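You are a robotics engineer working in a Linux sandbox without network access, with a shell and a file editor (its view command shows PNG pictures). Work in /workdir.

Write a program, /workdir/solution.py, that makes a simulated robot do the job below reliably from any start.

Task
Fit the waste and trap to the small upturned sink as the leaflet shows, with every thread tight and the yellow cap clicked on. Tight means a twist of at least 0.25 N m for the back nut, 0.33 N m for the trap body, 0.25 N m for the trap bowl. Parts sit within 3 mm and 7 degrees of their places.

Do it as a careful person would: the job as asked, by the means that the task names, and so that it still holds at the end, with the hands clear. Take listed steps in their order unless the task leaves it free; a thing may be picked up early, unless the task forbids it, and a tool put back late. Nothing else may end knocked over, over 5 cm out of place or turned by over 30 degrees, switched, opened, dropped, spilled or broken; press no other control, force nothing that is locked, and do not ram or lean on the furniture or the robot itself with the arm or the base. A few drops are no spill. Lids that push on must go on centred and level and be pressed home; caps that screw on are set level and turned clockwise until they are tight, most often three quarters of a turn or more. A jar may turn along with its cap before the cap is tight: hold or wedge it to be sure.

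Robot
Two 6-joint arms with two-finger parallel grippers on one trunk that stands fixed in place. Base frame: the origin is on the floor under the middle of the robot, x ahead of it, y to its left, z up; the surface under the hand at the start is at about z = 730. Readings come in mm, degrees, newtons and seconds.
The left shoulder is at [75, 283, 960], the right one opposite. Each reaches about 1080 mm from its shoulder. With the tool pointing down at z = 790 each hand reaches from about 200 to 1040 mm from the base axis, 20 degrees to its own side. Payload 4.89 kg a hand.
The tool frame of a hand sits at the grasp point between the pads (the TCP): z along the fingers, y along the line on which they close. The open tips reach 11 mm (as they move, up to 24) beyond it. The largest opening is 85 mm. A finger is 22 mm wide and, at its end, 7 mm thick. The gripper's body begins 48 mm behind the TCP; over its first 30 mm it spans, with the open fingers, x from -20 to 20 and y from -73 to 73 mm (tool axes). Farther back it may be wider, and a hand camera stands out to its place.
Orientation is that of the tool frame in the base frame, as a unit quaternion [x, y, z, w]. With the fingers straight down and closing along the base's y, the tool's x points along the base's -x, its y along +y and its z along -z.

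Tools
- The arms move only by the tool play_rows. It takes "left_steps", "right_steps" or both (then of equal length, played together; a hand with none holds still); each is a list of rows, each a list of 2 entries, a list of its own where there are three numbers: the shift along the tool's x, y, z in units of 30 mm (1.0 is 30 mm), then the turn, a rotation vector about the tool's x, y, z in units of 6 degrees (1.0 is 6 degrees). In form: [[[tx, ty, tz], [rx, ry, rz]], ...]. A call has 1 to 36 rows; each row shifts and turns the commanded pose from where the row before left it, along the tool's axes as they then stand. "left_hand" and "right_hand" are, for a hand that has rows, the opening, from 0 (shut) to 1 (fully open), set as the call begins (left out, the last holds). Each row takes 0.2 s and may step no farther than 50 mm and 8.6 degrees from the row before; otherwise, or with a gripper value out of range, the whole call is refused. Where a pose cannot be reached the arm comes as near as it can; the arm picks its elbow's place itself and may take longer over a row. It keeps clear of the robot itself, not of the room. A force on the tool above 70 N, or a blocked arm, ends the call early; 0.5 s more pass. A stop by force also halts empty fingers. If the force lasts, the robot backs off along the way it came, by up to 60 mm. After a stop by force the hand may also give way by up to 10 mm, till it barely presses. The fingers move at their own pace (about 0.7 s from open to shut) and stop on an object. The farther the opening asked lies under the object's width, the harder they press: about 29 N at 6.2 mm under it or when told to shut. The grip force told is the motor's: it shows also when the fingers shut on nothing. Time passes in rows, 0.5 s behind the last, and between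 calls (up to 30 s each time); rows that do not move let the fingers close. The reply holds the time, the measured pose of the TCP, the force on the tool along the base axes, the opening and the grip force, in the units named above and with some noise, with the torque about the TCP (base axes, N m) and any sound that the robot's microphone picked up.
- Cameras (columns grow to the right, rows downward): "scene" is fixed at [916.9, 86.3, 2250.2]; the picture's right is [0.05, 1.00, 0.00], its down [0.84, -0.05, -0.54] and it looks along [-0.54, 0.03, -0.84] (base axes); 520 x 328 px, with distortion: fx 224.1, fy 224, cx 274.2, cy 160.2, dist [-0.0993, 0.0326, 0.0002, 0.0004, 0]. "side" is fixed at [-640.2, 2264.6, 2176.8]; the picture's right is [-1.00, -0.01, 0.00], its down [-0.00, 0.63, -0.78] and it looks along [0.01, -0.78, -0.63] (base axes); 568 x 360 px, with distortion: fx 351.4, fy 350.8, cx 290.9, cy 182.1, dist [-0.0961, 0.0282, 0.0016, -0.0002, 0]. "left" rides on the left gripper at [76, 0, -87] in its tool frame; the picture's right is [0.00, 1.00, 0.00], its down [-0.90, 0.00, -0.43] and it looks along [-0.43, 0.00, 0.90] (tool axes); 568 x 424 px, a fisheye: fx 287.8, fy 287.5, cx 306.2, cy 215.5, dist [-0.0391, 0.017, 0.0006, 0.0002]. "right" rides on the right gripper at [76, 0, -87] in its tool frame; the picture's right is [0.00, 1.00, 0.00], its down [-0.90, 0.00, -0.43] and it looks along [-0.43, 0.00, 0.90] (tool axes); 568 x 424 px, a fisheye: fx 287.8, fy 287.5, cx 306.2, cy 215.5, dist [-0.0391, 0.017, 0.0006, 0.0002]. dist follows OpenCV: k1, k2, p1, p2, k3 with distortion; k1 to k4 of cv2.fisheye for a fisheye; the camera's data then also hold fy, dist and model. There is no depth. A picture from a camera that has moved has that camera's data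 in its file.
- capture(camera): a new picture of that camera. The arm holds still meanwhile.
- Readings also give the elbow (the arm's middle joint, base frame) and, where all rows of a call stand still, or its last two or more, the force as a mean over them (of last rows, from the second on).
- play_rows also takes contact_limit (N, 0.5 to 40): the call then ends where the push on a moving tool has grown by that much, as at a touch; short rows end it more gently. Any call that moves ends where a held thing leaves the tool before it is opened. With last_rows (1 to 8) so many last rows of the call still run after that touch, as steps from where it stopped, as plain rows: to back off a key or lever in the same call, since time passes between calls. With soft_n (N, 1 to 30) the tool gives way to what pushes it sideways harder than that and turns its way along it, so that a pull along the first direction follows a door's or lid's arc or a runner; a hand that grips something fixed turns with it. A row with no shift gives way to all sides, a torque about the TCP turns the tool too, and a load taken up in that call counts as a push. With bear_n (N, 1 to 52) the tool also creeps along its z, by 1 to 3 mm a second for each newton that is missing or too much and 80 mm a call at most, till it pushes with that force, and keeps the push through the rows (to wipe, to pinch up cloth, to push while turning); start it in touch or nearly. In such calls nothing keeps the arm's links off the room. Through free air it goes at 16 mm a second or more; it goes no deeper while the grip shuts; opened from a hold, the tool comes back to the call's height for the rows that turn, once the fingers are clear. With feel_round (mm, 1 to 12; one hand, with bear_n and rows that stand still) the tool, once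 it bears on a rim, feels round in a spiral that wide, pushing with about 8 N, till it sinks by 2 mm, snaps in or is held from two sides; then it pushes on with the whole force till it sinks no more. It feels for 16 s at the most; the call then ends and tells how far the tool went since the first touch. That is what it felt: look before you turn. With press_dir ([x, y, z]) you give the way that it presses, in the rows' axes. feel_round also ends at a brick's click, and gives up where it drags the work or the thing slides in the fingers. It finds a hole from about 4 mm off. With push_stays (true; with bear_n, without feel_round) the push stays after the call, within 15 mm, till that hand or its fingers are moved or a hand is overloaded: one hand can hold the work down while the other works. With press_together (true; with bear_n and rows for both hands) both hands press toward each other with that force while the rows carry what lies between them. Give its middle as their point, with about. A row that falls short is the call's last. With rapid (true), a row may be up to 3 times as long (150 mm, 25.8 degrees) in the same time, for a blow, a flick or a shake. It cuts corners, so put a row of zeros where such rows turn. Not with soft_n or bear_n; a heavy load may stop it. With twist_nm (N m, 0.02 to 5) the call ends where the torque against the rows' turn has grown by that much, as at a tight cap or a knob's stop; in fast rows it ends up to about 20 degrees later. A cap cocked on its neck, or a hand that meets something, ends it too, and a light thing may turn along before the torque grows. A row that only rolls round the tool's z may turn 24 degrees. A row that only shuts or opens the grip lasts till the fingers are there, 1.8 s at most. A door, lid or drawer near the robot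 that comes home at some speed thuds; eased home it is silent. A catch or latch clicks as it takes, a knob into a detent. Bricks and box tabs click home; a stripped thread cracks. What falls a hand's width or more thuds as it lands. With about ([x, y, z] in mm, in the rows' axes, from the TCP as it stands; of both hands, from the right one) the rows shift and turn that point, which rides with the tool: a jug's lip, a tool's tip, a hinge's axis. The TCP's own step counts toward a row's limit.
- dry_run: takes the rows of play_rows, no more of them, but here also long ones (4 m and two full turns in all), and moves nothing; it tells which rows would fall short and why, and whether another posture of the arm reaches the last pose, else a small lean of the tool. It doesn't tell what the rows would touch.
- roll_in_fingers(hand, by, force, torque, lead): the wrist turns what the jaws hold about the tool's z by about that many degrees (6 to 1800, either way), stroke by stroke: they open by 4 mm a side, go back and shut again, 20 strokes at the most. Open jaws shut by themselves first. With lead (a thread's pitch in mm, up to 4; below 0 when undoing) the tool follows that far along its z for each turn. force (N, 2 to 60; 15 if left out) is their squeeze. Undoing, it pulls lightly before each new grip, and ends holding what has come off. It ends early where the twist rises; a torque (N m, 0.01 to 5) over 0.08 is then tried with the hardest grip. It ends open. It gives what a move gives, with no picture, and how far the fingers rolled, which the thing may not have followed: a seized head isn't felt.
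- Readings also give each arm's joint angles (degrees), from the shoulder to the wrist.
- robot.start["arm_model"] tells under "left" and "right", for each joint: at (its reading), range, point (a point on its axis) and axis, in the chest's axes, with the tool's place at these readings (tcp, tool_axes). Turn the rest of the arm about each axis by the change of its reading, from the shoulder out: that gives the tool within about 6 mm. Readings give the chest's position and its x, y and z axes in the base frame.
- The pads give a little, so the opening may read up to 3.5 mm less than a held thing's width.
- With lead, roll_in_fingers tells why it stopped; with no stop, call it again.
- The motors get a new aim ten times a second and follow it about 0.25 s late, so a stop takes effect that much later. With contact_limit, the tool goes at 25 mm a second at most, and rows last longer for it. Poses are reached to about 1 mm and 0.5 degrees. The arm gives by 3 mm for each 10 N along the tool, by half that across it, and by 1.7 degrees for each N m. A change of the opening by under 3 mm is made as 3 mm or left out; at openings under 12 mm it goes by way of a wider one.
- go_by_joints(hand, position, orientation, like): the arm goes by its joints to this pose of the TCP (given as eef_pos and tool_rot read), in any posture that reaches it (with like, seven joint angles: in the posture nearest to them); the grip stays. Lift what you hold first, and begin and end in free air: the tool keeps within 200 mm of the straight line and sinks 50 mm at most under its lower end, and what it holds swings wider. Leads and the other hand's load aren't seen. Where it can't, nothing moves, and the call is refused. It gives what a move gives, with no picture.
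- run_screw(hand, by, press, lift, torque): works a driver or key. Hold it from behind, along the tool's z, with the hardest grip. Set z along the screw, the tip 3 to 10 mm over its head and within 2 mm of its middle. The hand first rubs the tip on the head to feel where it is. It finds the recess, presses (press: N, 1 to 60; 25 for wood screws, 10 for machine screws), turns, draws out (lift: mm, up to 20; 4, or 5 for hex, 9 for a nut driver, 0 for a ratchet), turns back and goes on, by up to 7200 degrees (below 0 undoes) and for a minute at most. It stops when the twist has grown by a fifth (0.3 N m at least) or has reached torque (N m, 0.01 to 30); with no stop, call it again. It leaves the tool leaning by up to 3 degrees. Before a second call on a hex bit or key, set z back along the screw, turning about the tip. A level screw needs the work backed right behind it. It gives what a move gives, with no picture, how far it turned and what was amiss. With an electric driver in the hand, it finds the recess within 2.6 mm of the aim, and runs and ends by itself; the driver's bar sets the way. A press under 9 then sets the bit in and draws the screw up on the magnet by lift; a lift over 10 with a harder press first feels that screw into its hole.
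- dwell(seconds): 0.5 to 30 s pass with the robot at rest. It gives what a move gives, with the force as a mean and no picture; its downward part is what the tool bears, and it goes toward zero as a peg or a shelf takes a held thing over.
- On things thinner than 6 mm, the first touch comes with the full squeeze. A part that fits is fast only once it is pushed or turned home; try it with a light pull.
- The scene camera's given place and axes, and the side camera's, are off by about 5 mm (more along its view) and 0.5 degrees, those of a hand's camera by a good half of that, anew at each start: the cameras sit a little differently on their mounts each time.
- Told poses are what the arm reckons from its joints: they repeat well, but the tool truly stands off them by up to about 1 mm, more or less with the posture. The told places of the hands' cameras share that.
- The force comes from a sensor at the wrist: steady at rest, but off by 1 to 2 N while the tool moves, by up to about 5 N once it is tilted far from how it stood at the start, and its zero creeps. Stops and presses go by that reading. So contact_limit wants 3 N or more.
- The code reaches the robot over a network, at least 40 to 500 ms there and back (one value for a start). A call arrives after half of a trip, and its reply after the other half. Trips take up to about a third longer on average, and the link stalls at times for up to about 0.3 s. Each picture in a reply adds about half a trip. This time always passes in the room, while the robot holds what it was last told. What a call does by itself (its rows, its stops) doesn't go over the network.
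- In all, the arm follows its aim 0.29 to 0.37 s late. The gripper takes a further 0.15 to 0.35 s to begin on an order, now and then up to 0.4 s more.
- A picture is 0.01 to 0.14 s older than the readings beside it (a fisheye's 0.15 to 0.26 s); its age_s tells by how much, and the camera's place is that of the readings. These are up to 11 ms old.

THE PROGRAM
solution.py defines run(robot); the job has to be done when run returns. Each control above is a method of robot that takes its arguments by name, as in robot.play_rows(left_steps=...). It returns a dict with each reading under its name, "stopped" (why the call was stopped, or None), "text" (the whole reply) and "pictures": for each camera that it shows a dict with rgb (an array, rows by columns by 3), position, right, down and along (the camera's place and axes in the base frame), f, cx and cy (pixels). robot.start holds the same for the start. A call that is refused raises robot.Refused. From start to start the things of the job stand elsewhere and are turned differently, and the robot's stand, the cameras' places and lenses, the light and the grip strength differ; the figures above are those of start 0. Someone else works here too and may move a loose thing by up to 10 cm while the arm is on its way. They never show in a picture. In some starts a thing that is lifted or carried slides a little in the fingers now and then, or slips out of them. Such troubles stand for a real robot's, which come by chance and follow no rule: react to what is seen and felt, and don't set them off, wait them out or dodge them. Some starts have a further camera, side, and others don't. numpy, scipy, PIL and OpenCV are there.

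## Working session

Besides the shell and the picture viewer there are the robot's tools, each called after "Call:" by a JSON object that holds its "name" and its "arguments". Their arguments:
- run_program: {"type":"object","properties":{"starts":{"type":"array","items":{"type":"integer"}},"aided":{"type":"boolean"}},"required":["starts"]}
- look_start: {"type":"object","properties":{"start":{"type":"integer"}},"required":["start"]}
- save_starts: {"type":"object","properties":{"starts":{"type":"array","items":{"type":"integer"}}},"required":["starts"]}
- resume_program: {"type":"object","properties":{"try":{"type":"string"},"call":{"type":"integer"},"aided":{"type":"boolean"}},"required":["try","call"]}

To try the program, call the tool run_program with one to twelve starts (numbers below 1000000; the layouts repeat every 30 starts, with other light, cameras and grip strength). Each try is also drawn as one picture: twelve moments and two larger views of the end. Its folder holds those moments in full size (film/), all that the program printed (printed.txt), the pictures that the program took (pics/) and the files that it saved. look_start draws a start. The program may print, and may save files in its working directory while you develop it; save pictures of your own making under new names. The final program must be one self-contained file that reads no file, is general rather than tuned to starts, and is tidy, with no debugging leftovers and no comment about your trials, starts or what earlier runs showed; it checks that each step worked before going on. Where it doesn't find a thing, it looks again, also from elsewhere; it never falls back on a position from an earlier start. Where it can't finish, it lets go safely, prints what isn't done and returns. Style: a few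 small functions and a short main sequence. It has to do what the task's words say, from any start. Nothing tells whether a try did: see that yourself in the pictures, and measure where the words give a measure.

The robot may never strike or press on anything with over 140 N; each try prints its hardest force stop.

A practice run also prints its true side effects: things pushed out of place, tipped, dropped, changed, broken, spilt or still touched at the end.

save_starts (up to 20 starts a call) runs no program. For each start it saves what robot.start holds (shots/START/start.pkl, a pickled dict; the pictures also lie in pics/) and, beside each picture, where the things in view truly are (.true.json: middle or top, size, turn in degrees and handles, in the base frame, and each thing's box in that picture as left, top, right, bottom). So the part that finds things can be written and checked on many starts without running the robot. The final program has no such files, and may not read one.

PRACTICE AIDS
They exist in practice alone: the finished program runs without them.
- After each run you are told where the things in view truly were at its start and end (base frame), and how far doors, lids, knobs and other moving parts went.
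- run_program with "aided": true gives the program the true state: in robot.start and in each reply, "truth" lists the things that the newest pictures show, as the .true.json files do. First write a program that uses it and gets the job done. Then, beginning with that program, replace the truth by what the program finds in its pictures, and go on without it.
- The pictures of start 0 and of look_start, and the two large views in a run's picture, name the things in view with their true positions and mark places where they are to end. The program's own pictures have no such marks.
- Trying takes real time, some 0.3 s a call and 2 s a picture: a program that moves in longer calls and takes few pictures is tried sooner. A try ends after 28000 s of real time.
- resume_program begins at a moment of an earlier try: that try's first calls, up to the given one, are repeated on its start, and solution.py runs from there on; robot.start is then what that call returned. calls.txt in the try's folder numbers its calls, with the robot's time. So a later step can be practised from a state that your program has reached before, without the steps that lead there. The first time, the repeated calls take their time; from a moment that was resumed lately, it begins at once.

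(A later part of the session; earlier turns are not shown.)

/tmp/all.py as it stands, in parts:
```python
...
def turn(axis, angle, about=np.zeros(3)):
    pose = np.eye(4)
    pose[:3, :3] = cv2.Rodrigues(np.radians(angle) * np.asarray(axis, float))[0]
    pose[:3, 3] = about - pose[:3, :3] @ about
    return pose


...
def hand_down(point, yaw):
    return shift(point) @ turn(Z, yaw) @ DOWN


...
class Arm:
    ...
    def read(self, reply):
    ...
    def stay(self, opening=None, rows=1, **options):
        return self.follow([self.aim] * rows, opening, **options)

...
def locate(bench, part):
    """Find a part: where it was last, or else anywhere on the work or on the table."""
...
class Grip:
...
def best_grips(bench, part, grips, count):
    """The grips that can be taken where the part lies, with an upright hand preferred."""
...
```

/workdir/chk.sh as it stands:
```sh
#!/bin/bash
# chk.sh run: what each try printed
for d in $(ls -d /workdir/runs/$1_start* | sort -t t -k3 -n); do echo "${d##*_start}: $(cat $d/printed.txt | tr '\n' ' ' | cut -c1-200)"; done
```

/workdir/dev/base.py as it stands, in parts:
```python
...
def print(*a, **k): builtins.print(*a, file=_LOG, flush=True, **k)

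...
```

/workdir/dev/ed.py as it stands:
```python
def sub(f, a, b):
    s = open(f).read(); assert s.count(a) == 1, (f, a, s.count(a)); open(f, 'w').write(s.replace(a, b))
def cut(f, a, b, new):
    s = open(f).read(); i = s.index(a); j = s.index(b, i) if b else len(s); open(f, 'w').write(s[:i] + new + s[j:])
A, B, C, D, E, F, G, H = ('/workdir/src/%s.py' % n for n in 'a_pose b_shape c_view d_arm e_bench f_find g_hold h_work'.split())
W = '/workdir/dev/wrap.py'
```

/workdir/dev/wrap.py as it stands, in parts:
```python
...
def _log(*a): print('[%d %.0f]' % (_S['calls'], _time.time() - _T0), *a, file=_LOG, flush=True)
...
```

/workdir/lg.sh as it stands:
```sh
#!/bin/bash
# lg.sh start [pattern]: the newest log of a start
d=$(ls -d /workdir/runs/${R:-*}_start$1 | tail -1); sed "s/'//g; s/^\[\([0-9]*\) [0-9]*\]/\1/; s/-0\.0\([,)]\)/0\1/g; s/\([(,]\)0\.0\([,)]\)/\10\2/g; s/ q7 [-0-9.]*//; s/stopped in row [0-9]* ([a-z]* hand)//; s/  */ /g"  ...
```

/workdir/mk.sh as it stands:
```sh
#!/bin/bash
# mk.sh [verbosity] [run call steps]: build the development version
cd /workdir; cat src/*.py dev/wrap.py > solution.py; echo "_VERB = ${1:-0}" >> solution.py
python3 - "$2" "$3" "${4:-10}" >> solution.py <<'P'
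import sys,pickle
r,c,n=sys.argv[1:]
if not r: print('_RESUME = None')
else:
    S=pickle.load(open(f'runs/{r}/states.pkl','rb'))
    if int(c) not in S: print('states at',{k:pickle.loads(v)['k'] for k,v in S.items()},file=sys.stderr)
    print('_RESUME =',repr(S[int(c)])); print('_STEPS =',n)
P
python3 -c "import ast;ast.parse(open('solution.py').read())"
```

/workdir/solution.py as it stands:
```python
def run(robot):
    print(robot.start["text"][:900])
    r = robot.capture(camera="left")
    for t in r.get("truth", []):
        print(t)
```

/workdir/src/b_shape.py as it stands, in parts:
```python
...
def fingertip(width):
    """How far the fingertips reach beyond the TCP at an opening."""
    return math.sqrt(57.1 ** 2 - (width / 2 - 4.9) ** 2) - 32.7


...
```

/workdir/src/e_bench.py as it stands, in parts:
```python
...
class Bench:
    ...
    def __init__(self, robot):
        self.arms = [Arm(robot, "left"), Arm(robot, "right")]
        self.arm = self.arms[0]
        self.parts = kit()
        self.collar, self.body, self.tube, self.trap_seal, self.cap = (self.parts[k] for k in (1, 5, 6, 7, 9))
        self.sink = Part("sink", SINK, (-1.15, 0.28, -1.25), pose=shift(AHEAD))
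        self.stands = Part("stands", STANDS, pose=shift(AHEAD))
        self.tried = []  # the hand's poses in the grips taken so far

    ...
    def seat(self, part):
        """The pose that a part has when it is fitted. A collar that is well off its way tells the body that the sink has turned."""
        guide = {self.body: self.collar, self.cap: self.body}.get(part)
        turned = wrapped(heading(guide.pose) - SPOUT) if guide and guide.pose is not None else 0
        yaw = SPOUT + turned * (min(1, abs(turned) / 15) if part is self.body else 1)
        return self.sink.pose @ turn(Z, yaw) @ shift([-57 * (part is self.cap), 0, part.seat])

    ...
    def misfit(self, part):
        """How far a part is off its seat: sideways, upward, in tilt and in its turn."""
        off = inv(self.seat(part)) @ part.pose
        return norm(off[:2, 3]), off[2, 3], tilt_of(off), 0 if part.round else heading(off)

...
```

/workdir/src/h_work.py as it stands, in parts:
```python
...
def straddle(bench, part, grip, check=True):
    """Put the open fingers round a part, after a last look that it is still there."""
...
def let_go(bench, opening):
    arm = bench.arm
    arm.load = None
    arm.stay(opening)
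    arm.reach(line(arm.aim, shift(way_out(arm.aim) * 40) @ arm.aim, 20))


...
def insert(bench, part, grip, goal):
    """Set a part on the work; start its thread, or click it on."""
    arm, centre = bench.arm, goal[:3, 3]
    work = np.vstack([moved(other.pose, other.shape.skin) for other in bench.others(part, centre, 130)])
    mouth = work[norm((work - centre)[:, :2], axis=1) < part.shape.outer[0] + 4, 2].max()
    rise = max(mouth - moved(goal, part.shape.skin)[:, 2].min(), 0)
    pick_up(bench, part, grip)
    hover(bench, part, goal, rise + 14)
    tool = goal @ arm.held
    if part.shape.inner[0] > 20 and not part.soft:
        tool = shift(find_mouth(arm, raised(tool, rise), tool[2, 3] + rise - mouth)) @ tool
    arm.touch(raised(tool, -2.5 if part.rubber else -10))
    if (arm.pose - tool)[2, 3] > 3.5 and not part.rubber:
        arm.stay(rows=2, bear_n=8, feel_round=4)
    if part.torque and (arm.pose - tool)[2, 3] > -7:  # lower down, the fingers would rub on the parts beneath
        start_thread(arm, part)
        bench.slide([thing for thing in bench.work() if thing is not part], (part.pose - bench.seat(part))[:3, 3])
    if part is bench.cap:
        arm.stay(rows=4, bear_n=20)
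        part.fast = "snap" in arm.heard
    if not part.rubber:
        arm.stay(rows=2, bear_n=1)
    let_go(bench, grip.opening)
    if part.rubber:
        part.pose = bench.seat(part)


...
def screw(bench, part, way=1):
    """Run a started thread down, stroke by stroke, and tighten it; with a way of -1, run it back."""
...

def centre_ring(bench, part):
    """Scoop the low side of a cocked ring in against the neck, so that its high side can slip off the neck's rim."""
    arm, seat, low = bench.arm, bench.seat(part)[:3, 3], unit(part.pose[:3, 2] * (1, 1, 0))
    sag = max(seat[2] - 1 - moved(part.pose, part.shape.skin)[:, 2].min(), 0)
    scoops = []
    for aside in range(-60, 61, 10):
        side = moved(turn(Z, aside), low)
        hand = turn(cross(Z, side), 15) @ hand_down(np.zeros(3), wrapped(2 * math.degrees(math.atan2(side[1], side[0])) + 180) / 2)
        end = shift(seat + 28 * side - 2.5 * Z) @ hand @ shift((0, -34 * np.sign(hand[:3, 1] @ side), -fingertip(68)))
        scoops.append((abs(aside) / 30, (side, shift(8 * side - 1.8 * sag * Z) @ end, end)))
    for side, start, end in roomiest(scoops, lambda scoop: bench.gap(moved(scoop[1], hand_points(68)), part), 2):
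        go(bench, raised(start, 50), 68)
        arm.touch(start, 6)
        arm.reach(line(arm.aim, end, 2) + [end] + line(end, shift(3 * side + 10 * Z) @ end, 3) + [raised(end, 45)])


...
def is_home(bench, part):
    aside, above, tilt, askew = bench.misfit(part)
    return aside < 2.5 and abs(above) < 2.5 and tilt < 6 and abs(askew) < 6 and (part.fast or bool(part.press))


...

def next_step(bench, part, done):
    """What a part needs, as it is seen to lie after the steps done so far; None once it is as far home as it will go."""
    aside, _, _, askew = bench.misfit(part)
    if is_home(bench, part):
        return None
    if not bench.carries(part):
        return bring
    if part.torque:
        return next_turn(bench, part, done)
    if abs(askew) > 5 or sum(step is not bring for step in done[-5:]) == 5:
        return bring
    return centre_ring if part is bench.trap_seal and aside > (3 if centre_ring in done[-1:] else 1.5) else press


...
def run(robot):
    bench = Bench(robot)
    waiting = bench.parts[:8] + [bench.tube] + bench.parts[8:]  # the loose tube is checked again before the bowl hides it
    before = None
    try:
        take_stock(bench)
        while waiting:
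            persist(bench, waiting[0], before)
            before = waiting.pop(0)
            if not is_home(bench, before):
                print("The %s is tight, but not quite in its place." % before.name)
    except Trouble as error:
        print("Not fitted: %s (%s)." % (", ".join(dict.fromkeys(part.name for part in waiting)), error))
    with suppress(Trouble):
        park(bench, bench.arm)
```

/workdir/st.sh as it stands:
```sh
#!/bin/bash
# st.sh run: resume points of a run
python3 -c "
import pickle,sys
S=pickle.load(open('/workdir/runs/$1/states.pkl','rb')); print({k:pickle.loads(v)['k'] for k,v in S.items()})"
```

```bash
cd /workdir/dev && python3 - <<'E'
from ed import *
sub(H,'''    if part.torque and (arm.pose - tool)[2, 3] > -7:  # lower down, the fingers would rub on the parts beneath
''','''    if part.torque and (arm.pose - goal @ grip.tool)[2, 3] > -7:  # lower down, the fingers would rub on the parts beneath
''')
sub(H,'''def centre_ring(bench, part):''','''def straighten(bench, _):
    """Turn the loose collar back, by shutting the fingers round the place where its spout should be."""
    collar = bench.collar
    collar.pose = bench.seat(collar) @ turn(Z, collar.lead)
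    grips = [(0, Grip(hand_down(50 * X + (fingertip(19) - 9) * Z, spin), 19, 80)) for spin in (0, 180)]
    for grip in best_grips(bench, collar, grips, 1):
        straddle(bench, collar, grip, check=False)
        bench.arm.stay(grip.width)
        let_go(bench, 45)


def centre_ring(bench, part):''')
sub(H,'''def next_step(bench, part, done):''','''def collar_step(bench, done):
    """What a collar needs that has been dragged round under the nut. It only turns back while the nut is loose."""
    askew = bench.misfit(bench.collar)[3]
    if bench.nut.fast:
        return unscrew if abs(askew) > 7 and unscrew not in done else None
    return straighten if abs(askew - bench.collar.lead) > 4.5 and done.count(straighten) < 3 else None


def next_step(bench, part, done):''')
sub(H,'''    aside, _, _, askew = bench.misfit(part)
    if is_home(bench, part):
''','''    aside, _, _, askew = bench.misfit(part)
    if part is bench.nut and collar_step(bench, done):
        return collar_step(bench, done)
    if is_home(bench, part):
''')
sub(H,'''                print("The %s is tight, but not quite in its place." % before.name)
''','''                print("The %s is tight, but not quite in its place." % before.name)
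            if before is bench.nut and abs(bench.misfit(bench.collar)[3]) > 7:
                print("The overflow collar does not point the right way.")
''')
sub('/workdir/src/e_bench.py' if H.startswith('/') else '../src/e_bench.py','''self.collar, self.body, self.tube, self.trap_seal, self.cap = (self.parts[k] for k in (1, 5, 6, 7, 9))''','''self.collar, self.nut, self.body, self.tube, self.trap_seal, self.cap = (self.parts[k] for k in (1, 3, 5, 6, 7, 9))''')
E
cd ..; grep -n "nut" src/e_bench.py; cat dev/wrap.py | tail -60; ./st.sh 096_start179
```

```text
22:        self.collar, self.nut, self.body, self.tube, self.trap_seal, self.cap = (self.parts[k] for k in (1, 3, 5, 6, 7, 9))
_hook('let_go', before=_lg)
_hook('start_thread', before=lambda a, p: _S.update(c0=_S['calls']), after=lambda r, a, p: (_log('  thread took after', _S['calls'] - _S['c0'], 'calls'), _S.update(tq=[(45, 0)])))
_hook('unseat', after=lambda r, b, p, *a: _log('  unseated', _cmp(p)))
_hook('centre_ring', after=lambda r, b, p: _log('  centred', 'tube', _cmp(b.parts[6])))
_reach = Arm.reach
_wr = Arm.wrench
def _wr2(a):
    r = _wr(a); _S['wr'] = _S.get('wr', []) + [r]
    if len(_S['wr']) % 2 == 0: d = _S['wr'][-2] - r; _log('    bears', _f(d[0]), _f(d[1], 2))
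    return r
Arm.wrench = _wr2
def _reach2(a, poses, opening=None):
    q = a.joints
    try: _reach(a, poses, opening)
    except Trouble as e:
        if 'short' in str(e): _log('  SHORT', a.side, 'from q', _f(q, 0), 'at q', _f(a.joints, 0), _f(a.pose[:3, 3], 0), 'goal', _f(poses[-1][:3, 3], 0), 'rot', _f(rotation_vector(inv(a.pose) @ poses[-1]), 0), 'qgoal', a.solve(poses[-1]), len(poses), _S['last']['text'].splitlines()[0][:300], _S['last']['text'].splitlines()[-1][:300])
        raise
    if _VERB > 1 and len(poses) == 1: _log('        F', _f(a.force), 'T', _f(a.torque, 2), 'e', _f((a.pose - poses[-1])[:3, 3]))
Arm.reach = _reach2
_tw = Arm.twist
def _tw2(a, angle, *s, **k):
    r = _tw(a, angle, *s, **k); _S['tq'] = _S.get('tq', []) + [(angle, float(a.torque[2]))]; return r
Arm.twist = _tw2
_hook('insert', before=lambda *a: _S.update(tq=[]))
_hook('screw', after=lambda r, b, p, *a: _log('  screwed', p.fast, 'total %.0f' % sum(a for a, t in _S['tq']), [t for a, t in _S['tq'][-7:]], 'Tz %.2f' % _S.get('peak', 0), _cmp(p)), before=lambda *a: _S.update(peak=0))
_hook('follow_work', before=lambda b, *a: _S.update(sk=b.sink.pose), after=lambda r, b, *a: _log('  work moved', _f((b.sink.pose - _S['sk'])[:2, 3]), 'err', _f((b.sink.pose[:3, 3] - _S['truth']['small upturned sink'][0]['centre'])[:2]) + ' sinkyaw %.0f' % _S['truth']['small upturned sink'][0]['yaw'] if _S['truth'] else '', 'collar %.1f' % heading(b.collar.pose) + (' true %.0f' % _S['truth']['overflow collar'][0]['yaw'] if _S['truth'] else '') if b.carries(b.collar) else ''))
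_hook('press', after=lambda r, b, p: _log('  pressed', p.fast, _cmp(p)))
_read = Arm.read
def _read2(arm, reply): _read(arm, reply); _S['peak'] = max(_S.get('peak', 0), arm.torque[2])
Arm.read = _read2
for _n in ('bring', 'locate', 'go', 'insert', 'take_stock'): _hook(_n)
_hook('install', after=lambda r, b, p: _log('== DONE', p.name))
_STATES = {}
def _snap(b, part):
    _STATES[_S['calls']] = _pickle.dumps(dict(model=_S['start'], sink=b.sink.pose, stands=b.stands.pose, arm=b.arms.index(b.arm), k=b.parts.index(part),
        arms=[(a.mount, a.bias) for a in b.arms], parts=[(p.pose, p.turned, p.fast) for p in b.parts], calls=_S['calls']))
_hook('locate', before=_snap)
_run = run
def _resume(robot):
    global take_stock, install
    st = _pickle.loads(_RESUME); still = [[[0, 0, 0], [0, 0, 0]]]
    r = _Robot(robot); _S['calls'] = st['calls'] + 1
    r.start = dict(robot.play_rows(left_steps=still, right_steps=still), **st['model']); _S['start'] = st['model']; _note(r.start)
    def take_stock(b):
        b.sink.pose, b.stands.pose, b.arm = st['sink'], st['stands'], b.arms[st['arm']]
        for a, (m, bias) in zip(b.arms, st['arms']): a.mount, a.bias = m, bias; a.read(r.start); a.aim = a.pose
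        for p, v in zip(b.parts, st['parts']): p.pose, p.turned, p.fast = v
    inst = install
    def install(b, p):
        if st['k'] <= b.parts.index(p) <= st['k'] + _STEPS - 1: inst(b, p)
    _run(r)
def run(robot):
    try:
        if _RESUME: _resume(robot)
        else:
            _S['start'] = {k: robot.start[k] for k in ('arm_model', 'chest position')}
            _run(_Robot(robot))
    except Exception: _log(_tb.format_exc())
    _log('END robot time', _S.get('last', {}).get('time_s'))
    _pickle.dump(_S['views'], open('views.pkl', 'wb')); _pickle.dump(_STATES, open('states.pkl', 'wb'))
{69: 0, 94: 0, 100: 1, 125: 1, 131: 2, 155: 2, 161: 3, 192: 3, 251: 3, 257: 4, 276: 4, 282: 5, 303: 5, 388: 5, 457: 5, 463: 6, 483: 6, 503: 6, 525: 6, 531: 7, 547: 7, 566: 7, 575: 7, 588: 7, 594: 6, 600: 8, 620: 8, 651: 8, 705: 8, 711: 9, 733: 9}
```

```bash
cd /workdir && ./mk.sh 1 096_start179 192 1 && cat >> solution.py <<'E'
_inst0 = install
def install(b, p):
    if p is b.nut:
        locate(b, p); b.collar.lead = -14; straighten(b, p); b.collar.lead = 3; _log('DRAGGED')
    _inst0(b, p)
E
```

```text
(no output)
```

Call:
{"name": "resume_program", "arguments": {"try": "runs/096_start179", "call": 192, "aided": true}}

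```text
start 179: the program ran to its end; ended at 639 s after 93 calls; force stops 0; side effects: none; picture: runs/100_start179/film.png
truly, at the start (base frame, mm): rubber washer middle [470.0, 220.0, 751.0], turned -90.0 degrees; overflow collar middle [604.0, 256.0, 751.0], turned 71.0 degrees; rubber washer middle [470.0, 305.0, 751.0], turned -90.0 degrees; tail seal middle [675.0, 265.0, 745.0], turned -90.0 degrees; dip tube middle [533.0, -327.0, 744.0], turned 3.0 degrees; trap seal middle [670.0, -150.0, 751.0], turned -90.0 degrees; back nut middle [552.0, 404.0, 737.0], turned 101.0 degrees; trap body middle [453.0, -194.0, 767.0], turned 87.0 degrees; trap bowl middle [731.0, -246.0, 762.0], turned -28.0 degrees; blanking cap middle [549.0, -279.0, 749.0], turned -101.0 degrees; small upturned sink middle [570.0, 35.0, 811.0], turned -90.0 degrees; wooden parts board middle [570.0, 35.0, 742.0], turned -90.0 degrees
truly, at the end (base frame, mm): rubber washer middle [569.0, 35.0, 847.0], turned -47.0 degrees; overflow collar middle [569.0, 19.0, 834.0], turned -89.0 degrees; rubber washer middle [570.0, 36.0, 820.0], turned -46.0 degrees; tail seal middle [675.0, 265.0, 745.0], turned -90.0 degrees; dip tube middle [533.0, -327.0, 744.0], turned 3.0 degrees; trap seal middle [670.0, -150.0, 751.0], turned -90.0 degrees; back nut middle [570.0, 35.0, 857.0], turned -178.0 degrees; trap body middle [453.0, -194.0, 767.0], turned 87.0 degrees; trap bowl middle [731.0, -246.0, 762.0], turned -28.0 degrees; blanking cap middle [549.0, -279.0, 749.0], turned -101.0 degrees
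The tail seal is tight, but not quite in its place.
The trap body is tight, but not quite in its place.
The dip tube is tight, but not quite in its place.
The trap seal is tight, but not quite in its place.
The dip tube is tight, but not quite in its place.
The trap bowl is tight, but not quite in its place.
The yellow cap is tight, but not quite in its place.
```

```bash
cd /workdir && ./lg.sh 179 'work moved|DRAG|DONE|screwed|examine|Trouble|Trace|Error' | head -30; ./mk.sh 1 096_start179 192 1 && cat >> solution.py <<'E'
_inst0 = install
def install(b, p):
    if p is b.nut:
        locate(b, p); b.collar.lead = -10; straighten(b, p); b.collar.lead = 3; _log('DRAGGED'); screw(b, p)
    _inst0(b, p)
E
```

```text
199 work moved (0.4,0.6) err (0.3,0.5) sinkyaw -90 collar -86.6 true -87
199 work moved (0.1,0.1) err (0.3,0.6) sinkyaw -90 collar -86.6 true -87
199 examine back nut v3 0.60 (0,0.5,-17.3) t1 err(-0.1,0.6,0.6) tt0 mis(0.5,8.0,1.1,0)
205 DRAGGED
211 work moved (-0.2,-0.1) err (0.2,0.5) sinkyaw -90 collar -104.7 true -103
211 work moved (0,0) err (0.1,0.5) sinkyaw -90 collar -105.3 true -103
211 examine back nut v6 0.59 (0,0.3,-17.4) t1 err(-0.2,0.4,0.5) tt0 mis(0.3,7.9,1.3,0)
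223 work moved (0.2,-0.3) err (0.3,0.2) sinkyaw -90 collar -86.8 true -87
223 work moved (0.1,-0.1) err (0.4,0.1) sinkyaw -90 collar -86.5 true -87
223 examine back nut v9 0.59 (0,0.1,-17.2) t1 err(-0.2,0.2,0.7) tt0 mis(0.6,8.1,0.7,0)
278 screwed True total 1052 [0.14, 0.12, 0.27, 0.18, 0.1, 0.26, 0.44] Tz 0.44 (0,-0.4,-25.3) t0 err(-0.2,-0.3,-0.4) tt0
284 work moved (-1.2,0.1) err (-0.8,0.2) sinkyaw -90 collar -86.4 true -89
284 work moved (0.3,-0.1) err (-0.6,0.1) sinkyaw -90 collar -86.1 true -89
284 examine back nut v12 0.54 (-0.5,-0.5,-25.3) t0 err(-0.6,-0.3,-0.4) tt0 mis(0.4,0,0.0,0)
284 == DONE back nut
```

Call:
{"name": "resume_program", "arguments": {"try": "runs/096_start179", "call": 192, "aided": true}}

```text
start 179: the program ran to its end; ended at 852 s after 182 calls; force stops 0; side effects: none; picture: runs/101_start179/film.png
truly, at the start (base frame, mm): rubber washer middle [470.0, 220.0, 751.0], turned -90.0 degrees; overflow collar middle [604.0, 256.0, 751.0], turned 71.0 degrees; rubber washer middle [470.0, 305.0, 751.0], turned -90.0 degrees; tail seal middle [675.0, 265.0, 745.0], turned -90.0 degrees; dip tube middle [533.0, -327.0, 744.0], turned 3.0 degrees; trap seal middle [670.0, -150.0, 751.0], turned -90.0 degrees; back nut middle [552.0, 404.0, 737.0], turned 101.0 degrees; trap body middle [453.0, -194.0, 767.0], turned 87.0 degrees; trap bowl middle [731.0, -246.0, 762.0], turned -28.0 degrees; blanking cap middle [549.0, -279.0, 749.0], turned -101.0 degrees; small upturned sink middle [570.0, 35.0, 811.0], turned -90.0 degrees; wooden parts board middle [570.0, 35.0, 742.0], turned -90.0 degrees
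truly, at the end (base frame, mm): rubber washer middle [572.0, 34.0, 847.0], turned -50.0 degrees; overflow collar middle [572.0, 18.0, 834.0], turned -90.0 degrees; rubber washer middle [572.0, 34.0, 820.0], turned -44.0 degrees; tail seal middle [675.0, 265.0, 745.0], turned -90.0 degrees; dip tube middle [533.0, -327.0, 744.0], turned 3.0 degrees; trap seal middle [670.0, -150.0, 751.0], turned -90.0 degrees; back nut middle [573.0, 33.0, 857.0], turned -177.0 degrees; trap body middle [454.0, -194.0, 767.0], turned 87.0 degrees; trap bowl middle [732.0, -246.0, 762.0], turned -28.0 degrees; blanking cap middle [549.0, -279.0, 749.0], turned -101.0 degrees
The tail seal is tight, but not quite in its place.
The trap body is tight, but not quite in its place.
The dip tube is tight, but not quite in its place.
The trap seal is tight, but not quite in its place.
The dip tube is tight, but not quite in its place.
The trap bowl is tight, but not quite in its place.
The yellow cap is tight, but not quite in its place.
```

```bash
cd /workdir && ./lg.sh 179 'work moved|DRAG|DONE|screwed|examine|Trouble|Trace|Error|thread' | head -40
```

```text
199 work moved (0.3,0.7) err (0.1,0.6) sinkyaw -90 collar -86.7 true -87
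199 work moved (0,0.1) err (0.2,0.7) sinkyaw -90 collar -86.7 true -87
199 examine back nut v3 0.60 (-0.1,0.6,-17.4) t1 err(-0.3,0.7,0.5) tt0 mis(0.4,7.9,1.2,0)
205 DRAGGED
260 screwed True total 1049 [0.14, 0.17, 0.15, 0.11, 0.33, 0.17, 0.51] Tz 0.51 (-0.1,-1.0,-25.3) t0 err(-0.2,-0.8,-0.4) tt0
266 work moved (-0.5,-0.3) err (-0.3,0.4) sinkyaw -90 collar -100.4 true -101
266 work moved (0,-0.2) err (-0.3,0.2) sinkyaw -90 collar -100.0 true -101
266 examine back nut v6 0.52 (-0.5,-0.1,-25.3) t0 err(-0.7,0,-0.4) tt0 mis(0.4,0,0.0,0)
303 screwed False total 14 [0.17, 0.51, -0.05, -0.03, -0.04, -0.04, -0.03] Tz 0.09 (0.2,-1.7,-20.5) t0 err(0,0.4,-1.6) tt0
309 work moved (-0.2,-0.3) err (-0.6,1.9) sinkyaw -90 collar -100.1 true -101
309 work moved (0,-0.1) err (-0.6,1.9) sinkyaw -90 collar -100.2 true -101
309 examine back nut v9 0.59 (-0.1,-1.6,-17.3) t1 err(-0.3,0.5,1.6) tt0 mis(1.3,8.0,0.7,0)
321 work moved (1.4,-1.7) err (0.8,0.2) sinkyaw -90 collar -88.3 true -88
321 work moved (-0.2,0) err (0.6,0.2) sinkyaw -90 collar -88.3 true -88
321 examine back nut v12 0.60 (-0.1,-1.8,-17.3) t0 err(-0.2,0.4,1.6) tt0 mis(0.9,8.0,0.3,0)
367 screwed True total 1048 [0.08, 0.19, 0.31, 0.3, 0.37, 0.41, 0.5] Tz 0.50 (3.6,-2.8,-25.3) t0 err(0.4,-0.7,-0.4) tt0
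373 work moved (2.2,-0.1) err (-0.2,0.1) sinkyaw -90 collar -89.4 true -90
373 work moved (0.1,0) err (-0.2,0.1) sinkyaw -90 collar -89.6 true -90
373 examine back nut v15 0.53 (2.5,-1.9,-23.3) t2 err(-0.6,0.3,1.6) tt0 mis(0.5,2.0,2.2,0)
373 == DONE back nut
```

```bash
cd /workdir && cat src/*.py > solution.py && python3 -c "import ast;ast.parse(open('solution.py').read())" && wc solution.py && awk 'length>140' solution.py | wc -l && grep -c "_log\|pickle\|truth" solution.py; cp solution.py final_102.py
```

```text
 1567 10381 78056 solution.py
0
0
```

Call:
{"name": "run_program", "arguments": {"starts": [199,200,201,202,203,204,205,206,207,208,209,210], "aided": false}}

```text
start 199: the program ran to its end; ended at 1736 s after 733 calls; force stops 0; side effects: none; picture: runs/102_start199/film.png
truly, at the start (base frame, mm): rubber washer middle [320.0, 220.0, 751.0], turned -90.0 degrees; overflow collar middle [431.0, 220.0, 751.0], turned 0.0 degrees; rubber washer middle [320.0, 305.0, 751.0], turned -90.0 degrees; tail seal middle [556.0, 247.0, 745.0], turned -147.0 degrees; dip tube middle [473.0, -233.0, 775.0], turned 89.0 degrees; trap seal middle [520.0, -150.0, 751.0], turned -90.0 degrees; back nut middle [348.0, 394.0, 737.0], turned 143.0 degrees; trap body middle [269.0, -206.0, 766.0], turned -88.0 degrees; trap bowl middle [584.0, -241.0, 761.0], turned -167.0 degrees; blanking cap middle [538.0, -305.0, 739.0], turned 150.0 degrees; waste leaflet middle [753.0, 46.0, 863.0], turned -89.0 degrees; small upturned sink middle [420.0, 35.0, 811.0], turned -90.0 degrees; wooden parts board middle [420.0, 35.0, 742.0], turned -90.0 degrees
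truly, at the end (base frame, mm): rubber washer middle [416.0, 35.0, 847.0], turned -19.0 degrees; overflow collar middle [416.0, 20.0, 834.0], turned -91.0 degrees; rubber washer middle [416.0, 35.0, 820.0], turned -63.0 degrees; tail seal middle [416.0, 36.0, 880.0], turned -154.0 degrees; dip tube middle [417.0, 36.0, 925.0], turned 90.0 degrees; trap seal middle [417.0, 35.0, 924.0], turned 71.0 degrees; back nut middle [416.0, 36.0, 857.0], turned -151.0 degrees; trap body middle [416.0, 39.0, 903.0], turned -90.0 degrees; trap bowl middle [416.0, 36.0, 951.0], turned 29.0 degrees; blanking cap middle [417.0, 94.0, 930.0], turned 120.0 degrees

start 200: the program ran to its end; ended at 1336 s after 620 calls; force stops 0; side effects: none; picture: runs/102_start200/film.png
truly, at the start (base frame, mm): rubber washer middle [320.0, 120.0, 751.0], turned -90.0 degrees; overflow collar middle [431.0, 120.0, 751.0], turned 0.0 degrees; rubber washer middle [320.0, 205.0, 751.0], turned -90.0 degrees; tail seal middle [520.0, 122.0, 745.0], turned -115.0 degrees; dip tube middle [423.0, -259.0, 775.0], turned 33.0 degrees; trap seal middle [520.0, -250.0, 751.0], turned -90.0 degrees; back nut middle [425.0, 295.0, 737.0], turned -138.0 degrees; trap body middle [253.0, -318.0, 763.0], turned 107.0 degrees; trap bowl middle [422.0, -424.0, 754.0], turned -33.0 degrees; blanking cap middle [385.0, -332.0, 749.0], turned -144.0 degrees; small upturned sink middle [420.0, -65.0, 811.0], turned -90.0 degrees; waste leaflet middle [711.0, -133.0, 863.0], turned -87.0 degrees; wooden parts board middle [420.0, -65.0, 742.0], turned -90.0 degrees
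truly, at the end (base frame, mm): rubber washer middle [422.0, -67.0, 847.0], turned -31.0 degrees; overflow collar middle [424.0, -82.0, 834.0], turned -88.0 degrees; rubber washer middle [423.0, -67.0, 820.0], turned -29.0 degrees; tail seal middle [423.0, -67.0, 880.0], turned -117.0 degrees; dip tube middle [423.0, -66.0, 925.0], turned 32.0 degrees; trap seal middle [422.0, -67.0, 924.0], turned -117.0 degrees; back nut middle [423.0, -67.0, 857.0], turned 43.0 degrees; trap body middle [423.0, -63.0, 903.0], turned -88.0 degrees; trap bowl middle [423.0, -67.0, 951.0], turned 163.0 degrees; blanking cap middle [421.0, -9.0, 930.0], turned 156.0 degrees

start 201: the program ran to its end; ended at 1463 s after 722 calls; force stops 0; side effects: none; picture: runs/102_start201/film.png
truly, at the start (base frame, mm): rubber washer middle [370.0, 120.0, 751.0], turned -90.0 degrees; overflow collar middle [460.0, 168.0, 751.0], turned -18.0 degrees; rubber washer middle [370.0, 205.0, 751.0], turned -90.0 degrees; tail seal middle [581.0, 111.0, 745.0], turned -17.0 degrees; dip tube middle [407.0, -376.0, 775.0], turned -40.0 degrees; trap seal middle [570.0, -250.0, 751.0], turned -90.0 degrees; back nut middle [541.0, 277.0, 743.0], turned -142.0 degrees; trap body middle [308.0, -284.0, 764.0], turned 55.0 degrees; trap bowl middle [638.0, -339.0, 760.0], turned 168.0 degrees; blanking cap middle [474.0, -262.0, 749.0], turned 8.0 degrees; small upturned sink middle [470.0, -65.0, 811.0], turned -90.0 degrees; wooden parts board middle [470.0, -65.0, 742.0], turned -90.0 degrees; waste leaflet middle [778.0, -34.0, 863.0], turned -79.0 degrees
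truly, at the end (base frame, mm): rubber washer middle [468.0, -64.0, 820.0], turned -62.0 degrees; overflow collar middle [469.0, -80.0, 834.0], turned -89.0 degrees; rubber washer middle [469.0, -64.0, 847.0], turned -10.0 degrees; tail seal middle [469.0, -64.0, 880.0], turned -22.0 degrees; dip tube middle [469.0, -64.0, 925.0], turned -41.0 degrees; trap seal middle [468.0, -64.0, 924.0], turned 150.0 degrees; back nut middle [469.0, -64.0, 857.0], turned 57.0 degrees; trap body middle [469.0, -61.0, 903.0], turned -91.0 degrees; trap bowl middle [469.0, -64.0, 951.0], turned -49.0 degrees; blanking cap middle [469.0, -6.0, 930.0], turned 84.0 degrees

start 202: the program ran to its end; ended at 1665 s after 734 calls; force stops 0; side effects: none; picture: runs/102_start202/film.png
truly, at the start (base frame, mm): rubber washer middle [420.0, 220.0, 751.0], turned -90.0 degrees; overflow collar middle [531.0, 220.0, 751.0], turned 0.0 degrees; rubber washer middle [420.0, 305.0, 751.0], turned -90.0 degrees; tail seal middle [656.0, 265.0, 745.0], turned -94.0 degrees; dip tube middle [492.0, -325.0, 744.0], turned -180.0 degrees; trap seal middle [620.0, -150.0, 751.0], turned -90.0 degrees; back nut middle [583.0, 329.0, 747.0], turned 93.0 degrees; trap body middle [414.0, -186.0, 767.0], turned 83.0 degrees; trap bowl middle [525.0, -150.0, 764.0], turned -90.0 degrees; blanking cap middle [634.0, -305.0, 739.0], turned 72.0 degrees; small upturned sink middle [520.0, 35.0, 811.0], turned -90.0 degrees; waste leaflet middle [825.0, -33.0, 863.0], turned -99.0 degrees; wooden parts board middle [520.0, 35.0, 742.0], turned -90.0 degrees
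truly, at the end (base frame, mm): rubber washer middle [521.0, 39.0, 820.0], turned -66.0 degrees; overflow collar middle [521.0, 22.0, 834.0], turned -93.0 degrees; rubber washer middle [522.0, 39.0, 847.0], turned 3.0 degrees; tail seal middle [522.0, 39.0, 880.0], turned -100.0 degrees; dip tube middle [521.0, 39.0, 925.0], turned 110.0 degrees; trap seal middle [521.0, 39.0, 924.0], turned 106.0 degrees; back nut middle [522.0, 39.0, 857.0], turned -147.0 degrees; trap body middle [522.0, 42.0, 903.0], turned -93.0 degrees; trap bowl middle [522.0, 39.0, 951.0], turned 98.0 degrees; blanking cap middle [524.0, 97.0, 930.0], turned -141.0 degrees

start 203: the program ran to its end; ended at 1634 s after 760 calls; force stops 0; side effects: none; picture: runs/102_start203/film.png
truly, at the start (base frame, mm): rubber washer middle [370.0, 120.0, 751.0], turned -90.0 degrees; overflow collar middle [489.0, 127.0, 751.0], turned 134.0 degrees; rubber washer middle [370.0, 205.0, 751.0], turned -90.0 degrees; tail seal middle [600.0, 160.0, 745.0], turned -63.0 degrees; dip tube middle [534.0, -403.0, 765.0], turned 39.0 degrees; trap seal middle [570.0, -250.0, 751.0], turned -90.0 degrees; back nut middle [538.0, 265.0, 744.0], turned -162.0 degrees; trap body middle [337.0, -248.0, 766.0], turned -21.0 degrees; trap bowl middle [374.0, -367.0, 764.0], turned 11.0 degrees; blanking cap middle [602.0, -372.0, 749.0], turned -124.0 degrees; small upturned sink middle [470.0, -65.0, 811.0], turned -90.0 degrees; waste leaflet middle [763.0, -79.0, 863.0], turned -93.0 degrees; wooden parts board middle [470.0, -65.0, 742.0], turned -90.0 degrees
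truly, at the end (base frame, mm): rubber washer middle [470.0, -64.0, 847.0], turned -19.0 degrees; overflow collar middle [470.0, -79.0, 834.0], turned -90.0 degrees; rubber washer middle [469.0, -63.0, 820.0], turned -70.0 degrees; tail seal middle [470.0, -64.0, 880.0], turned -61.0 degrees; dip tube middle [470.0, -64.0, 925.0], turned 37.0 degrees; trap seal middle [470.0, -64.0, 924.0], turned -66.0 degrees; back nut middle [470.0, -64.0, 857.0], turned -139.0 degrees; trap body middle [470.0, -60.0, 903.0], turned -91.0 degrees; trap bowl middle [470.0, -64.0, 951.0], turned -161.0 degrees; blanking cap middle [471.0, -6.0, 930.0], turned -49.0 degrees

start 204: the program ran to its end; ended at 1443 s after 700 calls; force stops 0; side effects: none; picture: runs/102_start204/film.png
truly, at the start (base frame, mm): rubber washer middle [520.0, 70.0, 751.0], turned -90.0 degrees; overflow collar middle [683.0, 83.0, 751.0], turned -18.0 degrees; rubber washer middle [520.0, 155.0, 751.0], turned -90.0 degrees; tail seal middle [768.0, 84.0, 745.0], turned -17.0 degrees; dip tube middle [551.0, -315.0, 775.0], turned -159.0 degrees; trap seal middle [720.0, -300.0, 751.0], turned -90.0 degrees; back nut middle [671.0, 235.0, 737.0], turned -20.0 degrees; trap body middle [592.0, -469.0, 760.0], turned 8.0 degrees; trap bowl middle [640.0, -358.0, 764.0], turned -160.0 degrees; blanking cap middle [510.0, -456.0, 741.0], turned 174.0 degrees; small upturned sink middle [620.0, -115.0, 811.0], turned -90.0 degrees; wooden parts board middle [620.0, -115.0, 742.0], turned -90.0 degrees
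truly, at the end (base frame, mm): rubber washer middle [622.0, -116.0, 820.0], turned -61.0 degrees; overflow collar middle [622.0, -131.0, 834.0], turned -88.0 degrees; rubber washer middle [622.0, -116.0, 847.0], turned -65.0 degrees; tail seal middle [621.0, -116.0, 880.0], turned -24.0 degrees; dip tube middle [621.0, -115.0, 925.0], turned -159.0 degrees; trap seal middle [622.0, -116.0, 924.0], turned -119.0 degrees; back nut middle [622.0, -116.0, 857.0], turned 16.0 degrees; trap body middle [622.0, -112.0, 903.0], turned -90.0 degrees; trap bowl middle [622.0, -116.0, 951.0], turned 13.0 degrees; blanking cap middle [621.0, -58.0, 930.0], turned -158.0 degrees

start 205: the program ran to its end; ended at 1376 s after 659 calls; force stops 0; side effects: none; picture: runs/102_start205/film.png
truly, at the start (base frame, mm): rubber washer middle [370.0, 220.0, 751.0], turned -90.0 degrees; overflow collar middle [481.0, 220.0, 751.0], turned 0.0 degrees; rubber washer middle [370.0, 305.0, 751.0], turned -90.0 degrees; tail seal middle [587.0, 250.0, 745.0], turned 178.0 degrees; dip tube middle [433.0, -144.0, 775.0], turned 21.0 degrees; trap seal middle [570.0, -150.0, 751.0], turned -90.0 degrees; back nut middle [482.0, 362.0, 745.0], turned 25.0 degrees; trap body middle [352.0, -214.0, 767.0], turned -123.0 degrees; trap bowl middle [507.0, -320.0, 754.0], turned -125.0 degrees; blanking cap middle [600.0, -279.0, 749.0], turned -118.0 degrees; small upturned sink middle [470.0, 35.0, 811.0], turned -90.0 degrees; waste leaflet middle [790.0, -12.0, 863.0], turned -100.0 degrees; wooden parts board middle [470.0, 35.0, 742.0], turned -90.0 degrees
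truly, at the end (base frame, mm): rubber washer middle [473.0, 37.0, 847.0], turned -123.0 degrees; overflow collar middle [473.0, 22.0, 834.0], turned -91.0 degrees; rubber washer middle [473.0, 37.0, 820.0], turned -154.0 degrees; tail seal middle [474.0, 37.0, 880.0], turned 178.0 degrees; dip tube middle [474.0, 37.0, 925.0], turned 20.0 degrees; trap seal middle [473.0, 37.0, 924.0], turned -88.0 degrees; back nut middle [473.0, 37.0, 857.0], turned -121.0 degrees; trap body middle [473.0, 41.0, 903.0], turned -90.0 degrees; trap bowl middle [473.0, 37.0, 951.0], turned 54.0 degrees; blanking cap middle [473.0, 95.0, 930.0], turned -178.0 degrees

start 206: the program ran to its end; ended at 1609 s after 722 calls; force stops 0; side effects: none; picture: runs/102_start206/film.png
truly, at the start (base frame, mm): rubber washer middle [470.0, 220.0, 751.0], turned -90.0 degrees; overflow collar middle [581.0, 220.0, 751.0], turned 0.0 degrees; rubber washer middle [470.0, 305.0, 751.0], turned -90.0 degrees; tail seal middle [675.0, 265.0, 745.0], turned -90.0 degrees; dip tube middle [753.0, 14.0, 753.0], turned 96.0 degrees; trap seal middle [670.0, -150.0, 751.0], turned -90.0 degrees; back nut middle [659.0, 349.0, 747.0], turned 154.0 degrees; trap body middle [487.0, -215.0, 767.0], turned -139.0 degrees; trap bowl middle [686.0, -314.0, 759.0], turned -33.0 degrees; blanking cap middle [573.0, -148.0, 749.0], turned 164.0 degrees; small upturned sink middle [570.0, 35.0, 811.0], turned -90.0 degrees; wooden parts board middle [570.0, 35.0, 742.0], turned -90.0 degrees; waste leaflet middle [881.0, 48.0, 863.0], turned -94.0 degrees
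truly, at the end (base frame, mm): rubber washer middle [571.0, 37.0, 847.0], turned -20.0 degrees; overflow collar middle [571.0, 21.0, 834.0], turned -90.0 degrees; rubber washer middle [571.0, 36.0, 820.0], turned -78.0 degrees; tail seal middle [571.0, 36.0, 880.0], turned -93.0 degrees; dip tube middle [570.0, 38.0, 925.0], turned 111.0 degrees; trap seal middle [570.0, 36.0, 924.0], turned 134.0 degrees; back nut middle [571.0, 37.0, 857.0], turned -79.0 degrees; trap body middle [571.0, 40.0, 903.0], turned -92.0 degrees; trap bowl middle [571.0, 37.0, 951.0], turned 80.0 degrees; blanking cap middle [572.0, 95.0, 930.0], turned -113.0 degrees

start 207: the program ran to its end; ended at 1646 s after 667 calls; force stops 0; side effects: none; picture: runs/102_start207/film.png
truly, at the start (base frame, mm): rubber washer middle [420.0, 220.0, 751.0], turned -90.0 degrees; overflow collar middle [586.0, 239.0, 751.0], turned -90.0 degrees; rubber washer middle [420.0, 305.0, 751.0], turned -90.0 degrees; tail seal middle [647.0, 211.0, 745.0], turned 88.0 degrees; dip tube middle [646.0, -284.0, 775.0], turned -95.0 degrees; trap seal middle [620.0, -150.0, 751.0], turned -90.0 degrees; back nut middle [564.0, 364.0, 745.0], turned -102.0 degrees; trap body middle [431.0, -269.0, 767.0], turned -39.0 degrees; trap bowl middle [503.0, -148.0, 764.0], turned -55.0 degrees; blanking cap middle [525.0, -299.0, 741.0], turned -155.0 degrees; small upturned sink middle [520.0, 35.0, 811.0], turned -90.0 degrees; wooden parts board middle [520.0, 35.0, 742.0], turned -90.0 degrees; waste leaflet middle [811.0, 89.0, 863.0], turned -96.0 degrees
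truly, at the end (base frame, mm): rubber washer middle [515.0, 41.0, 820.0], turned -80.0 degrees; overflow collar middle [513.0, 25.0, 834.0], turned -96.0 degrees; rubber washer middle [516.0, 41.0, 847.0], turned -10.0 degrees; tail seal middle [516.0, 41.0, 880.0], turned 95.0 degrees; dip tube middle [516.0, 41.0, 925.0], turned -97.0 degrees; trap seal middle [514.0, 41.0, 924.0], turned 108.0 degrees; back nut middle [515.0, 41.0, 857.0], turned -73.0 degrees; trap body middle [516.0, 45.0, 903.0], turned -96.0 degrees; trap bowl middle [515.0, 41.0, 951.0], turned 132.0 degrees; blanking cap middle [521.0, 99.0, 930.0], turned -96.0 degrees

start 208: the program ran to its end; ended at 3586 s after 1858 calls; force stops 0; side effects: none; picture: runs/102_start208/film.png
truly, at the start (base frame, mm): rubber washer middle [370.0, 220.0, 751.0], turned -90.0 degrees; overflow collar middle [492.0, 235.0, 751.0], turned 17.0 degrees; rubber washer middle [370.0, 305.0, 751.0], turned -90.0 degrees; tail seal middle [614.0, 206.0, 745.0], turned 27.0 degrees; dip tube middle [444.0, -337.0, 744.0], turned 176.0 degrees; trap seal middle [570.0, -150.0, 751.0], turned -90.0 degrees; back nut middle [515.0, 392.0, 737.0], turned 33.0 degrees; trap body middle [337.0, -276.0, 766.0], turned 120.0 degrees; trap bowl middle [440.0, -152.0, 764.0], turned 162.0 degrees; blanking cap middle [436.0, -245.0, 749.0], turned 31.0 degrees; small upturned sink middle [470.0, 35.0, 811.0], turned -90.0 degrees; palm brush middle [680.0, 775.0, 774.0], turned 90.0 degrees; wooden parts board middle [470.0, 35.0, 742.0], turned -90.0 degrees; waste leaflet middle [803.0, 59.0, 863.0], turned -100.0 degrees
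truly, at the end (base frame, mm): rubber washer middle [468.0, 32.0, 820.0], turned -108.0 degrees; overflow collar middle [469.0, 16.0, 834.0], turned -91.0 degrees; rubber washer middle [469.0, 32.0, 847.0], turned -169.0 degrees; tail seal middle [469.0, 32.0, 880.0], turned 23.0 degrees; dip tube middle [469.0, 32.0, 925.0], turned -32.0 degrees; trap seal middle [468.0, 33.0, 924.0], turned 105.0 degrees; back nut middle [469.0, 32.0, 857.0], turned -124.0 degrees; trap body middle [469.0, 35.0, 903.0], turned -92.0 degrees; trap bowl middle [531.0, 79.0, 846.0], turned 84.0 degrees; blanking cap middle [437.0, -245.0, 749.0], turned 31.0 degrees
Not fitted: trap bowl, yellow cap (the fingers missed the trap bowl).

start 209: the program ran to its end; ended at 1553 s after 724 calls; force stops 0; side effects: none; picture: runs/102_start209/film.png
truly, at the start (base frame, mm): rubber washer middle [470.0, 220.0, 751.0], turned -90.0 degrees; overflow collar middle [604.0, 256.0, 751.0], turned 71.0 degrees; rubber washer middle [470.0, 305.0, 751.0], turned -90.0 degrees; tail seal middle [675.0, 265.0, 745.0], turned -90.0 degrees; dip tube middle [533.0, -327.0, 744.0], turned 3.0 degrees; trap seal middle [670.0, -150.0, 751.0], turned -90.0 degrees; back nut middle [552.0, 404.0, 737.0], turned 101.0 degrees; trap body middle [453.0, -194.0, 767.0], turned 87.0 degrees; trap bowl middle [731.0, -246.0, 762.0], turned -28.0 degrees; blanking cap middle [549.0, -279.0, 749.0], turned -101.0 degrees; small upturned sink middle [570.0, 35.0, 811.0], turned -90.0 degrees; wooden parts board middle [570.0, 35.0, 742.0], turned -90.0 degrees
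truly, at the end (base frame, mm): rubber washer middle [572.0, 33.0, 847.0], turned -33.0 degrees; overflow collar middle [573.0, 18.0, 834.0], turned -90.0 degrees; rubber washer middle [572.0, 33.0, 820.0], turned -32.0 degrees; tail seal middle [572.0, 32.0, 880.0], turned -87.0 degrees; dip tube middle [572.0, 33.0, 925.0], turned -169.0 degrees; trap seal middle [573.0, 33.0, 924.0], turned 25.0 degrees; back nut middle [572.0, 33.0, 857.0], turned -92.0 degrees; trap body middle [572.0, 36.0, 903.0], turned -88.0 degrees; trap bowl middle [572.0, 33.0, 951.0], turned 161.0 degrees; blanking cap middle [570.0, 91.0, 930.0], turned -155.0 degrees

start 210: the program ran to its end; ended at 1776 s after 739 calls; force stops 0; side effects: none; picture: runs/102_start210/film.png
truly, at the start (base frame, mm): rubber washer middle [470.0, 120.0, 751.0], turned -90.0 degrees; overflow collar middle [598.0, 134.0, 751.0], turned 71.0 degrees; rubber washer middle [470.0, 205.0, 751.0], turned -90.0 degrees; tail seal middle [692.0, 121.0, 745.0], turned -23.0 degrees; dip tube middle [421.0, -277.0, 775.0], turned -121.0 degrees; trap seal middle [670.0, -250.0, 751.0], turned -90.0 degrees; back nut middle [655.0, 278.0, 742.0], turned 21.0 degrees; trap body middle [450.0, -366.0, 766.0], turned -36.0 degrees; trap bowl middle [589.0, -268.0, 764.0], turned 178.0 degrees; blanking cap middle [627.0, -357.0, 749.0], turned 175.0 degrees; small upturned sink middle [570.0, -65.0, 811.0], turned -90.0 degrees; waste leaflet middle [889.0, -88.0, 863.0], turned -93.0 degrees; palm brush middle [780.0, 675.0, 774.0], turned 90.0 degrees; wooden parts board middle [570.0, -65.0, 742.0], turned -90.0 degrees
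truly, at the end (base frame, mm): rubber washer middle [570.0, -60.0, 820.0], turned -122.0 degrees; overflow collar middle [569.0, -76.0, 834.0], turned -92.0 degrees; rubber washer middle [570.0, -61.0, 847.0], turned -157.0 degrees; tail seal middle [569.0, -61.0, 880.0], turned -29.0 degrees; dip tube middle [570.0, -60.0, 925.0], turned -112.0 degrees; trap seal middle [570.0, -60.0, 924.0], turned 117.0 degrees; back nut middle [569.0, -61.0, 857.0], turned 55.0 degrees; trap body middle [569.0, -57.0, 903.0], turned -90.0 degrees; trap bowl middle [569.0, -61.0, 951.0], turned -24.0 degrees; blanking cap middle [570.0, -3.0, 930.0], turned 119.0 degrees
```

```bash
cd /workdir && ./chk.sh 102
```

```text
199: 
200: 
201: 
202: 
203: 
204: 
205: 
206: 
207: 
208: Not fitted: trap bowl, yellow cap (the fingers missed the trap bowl). 
209: 
210: 
```

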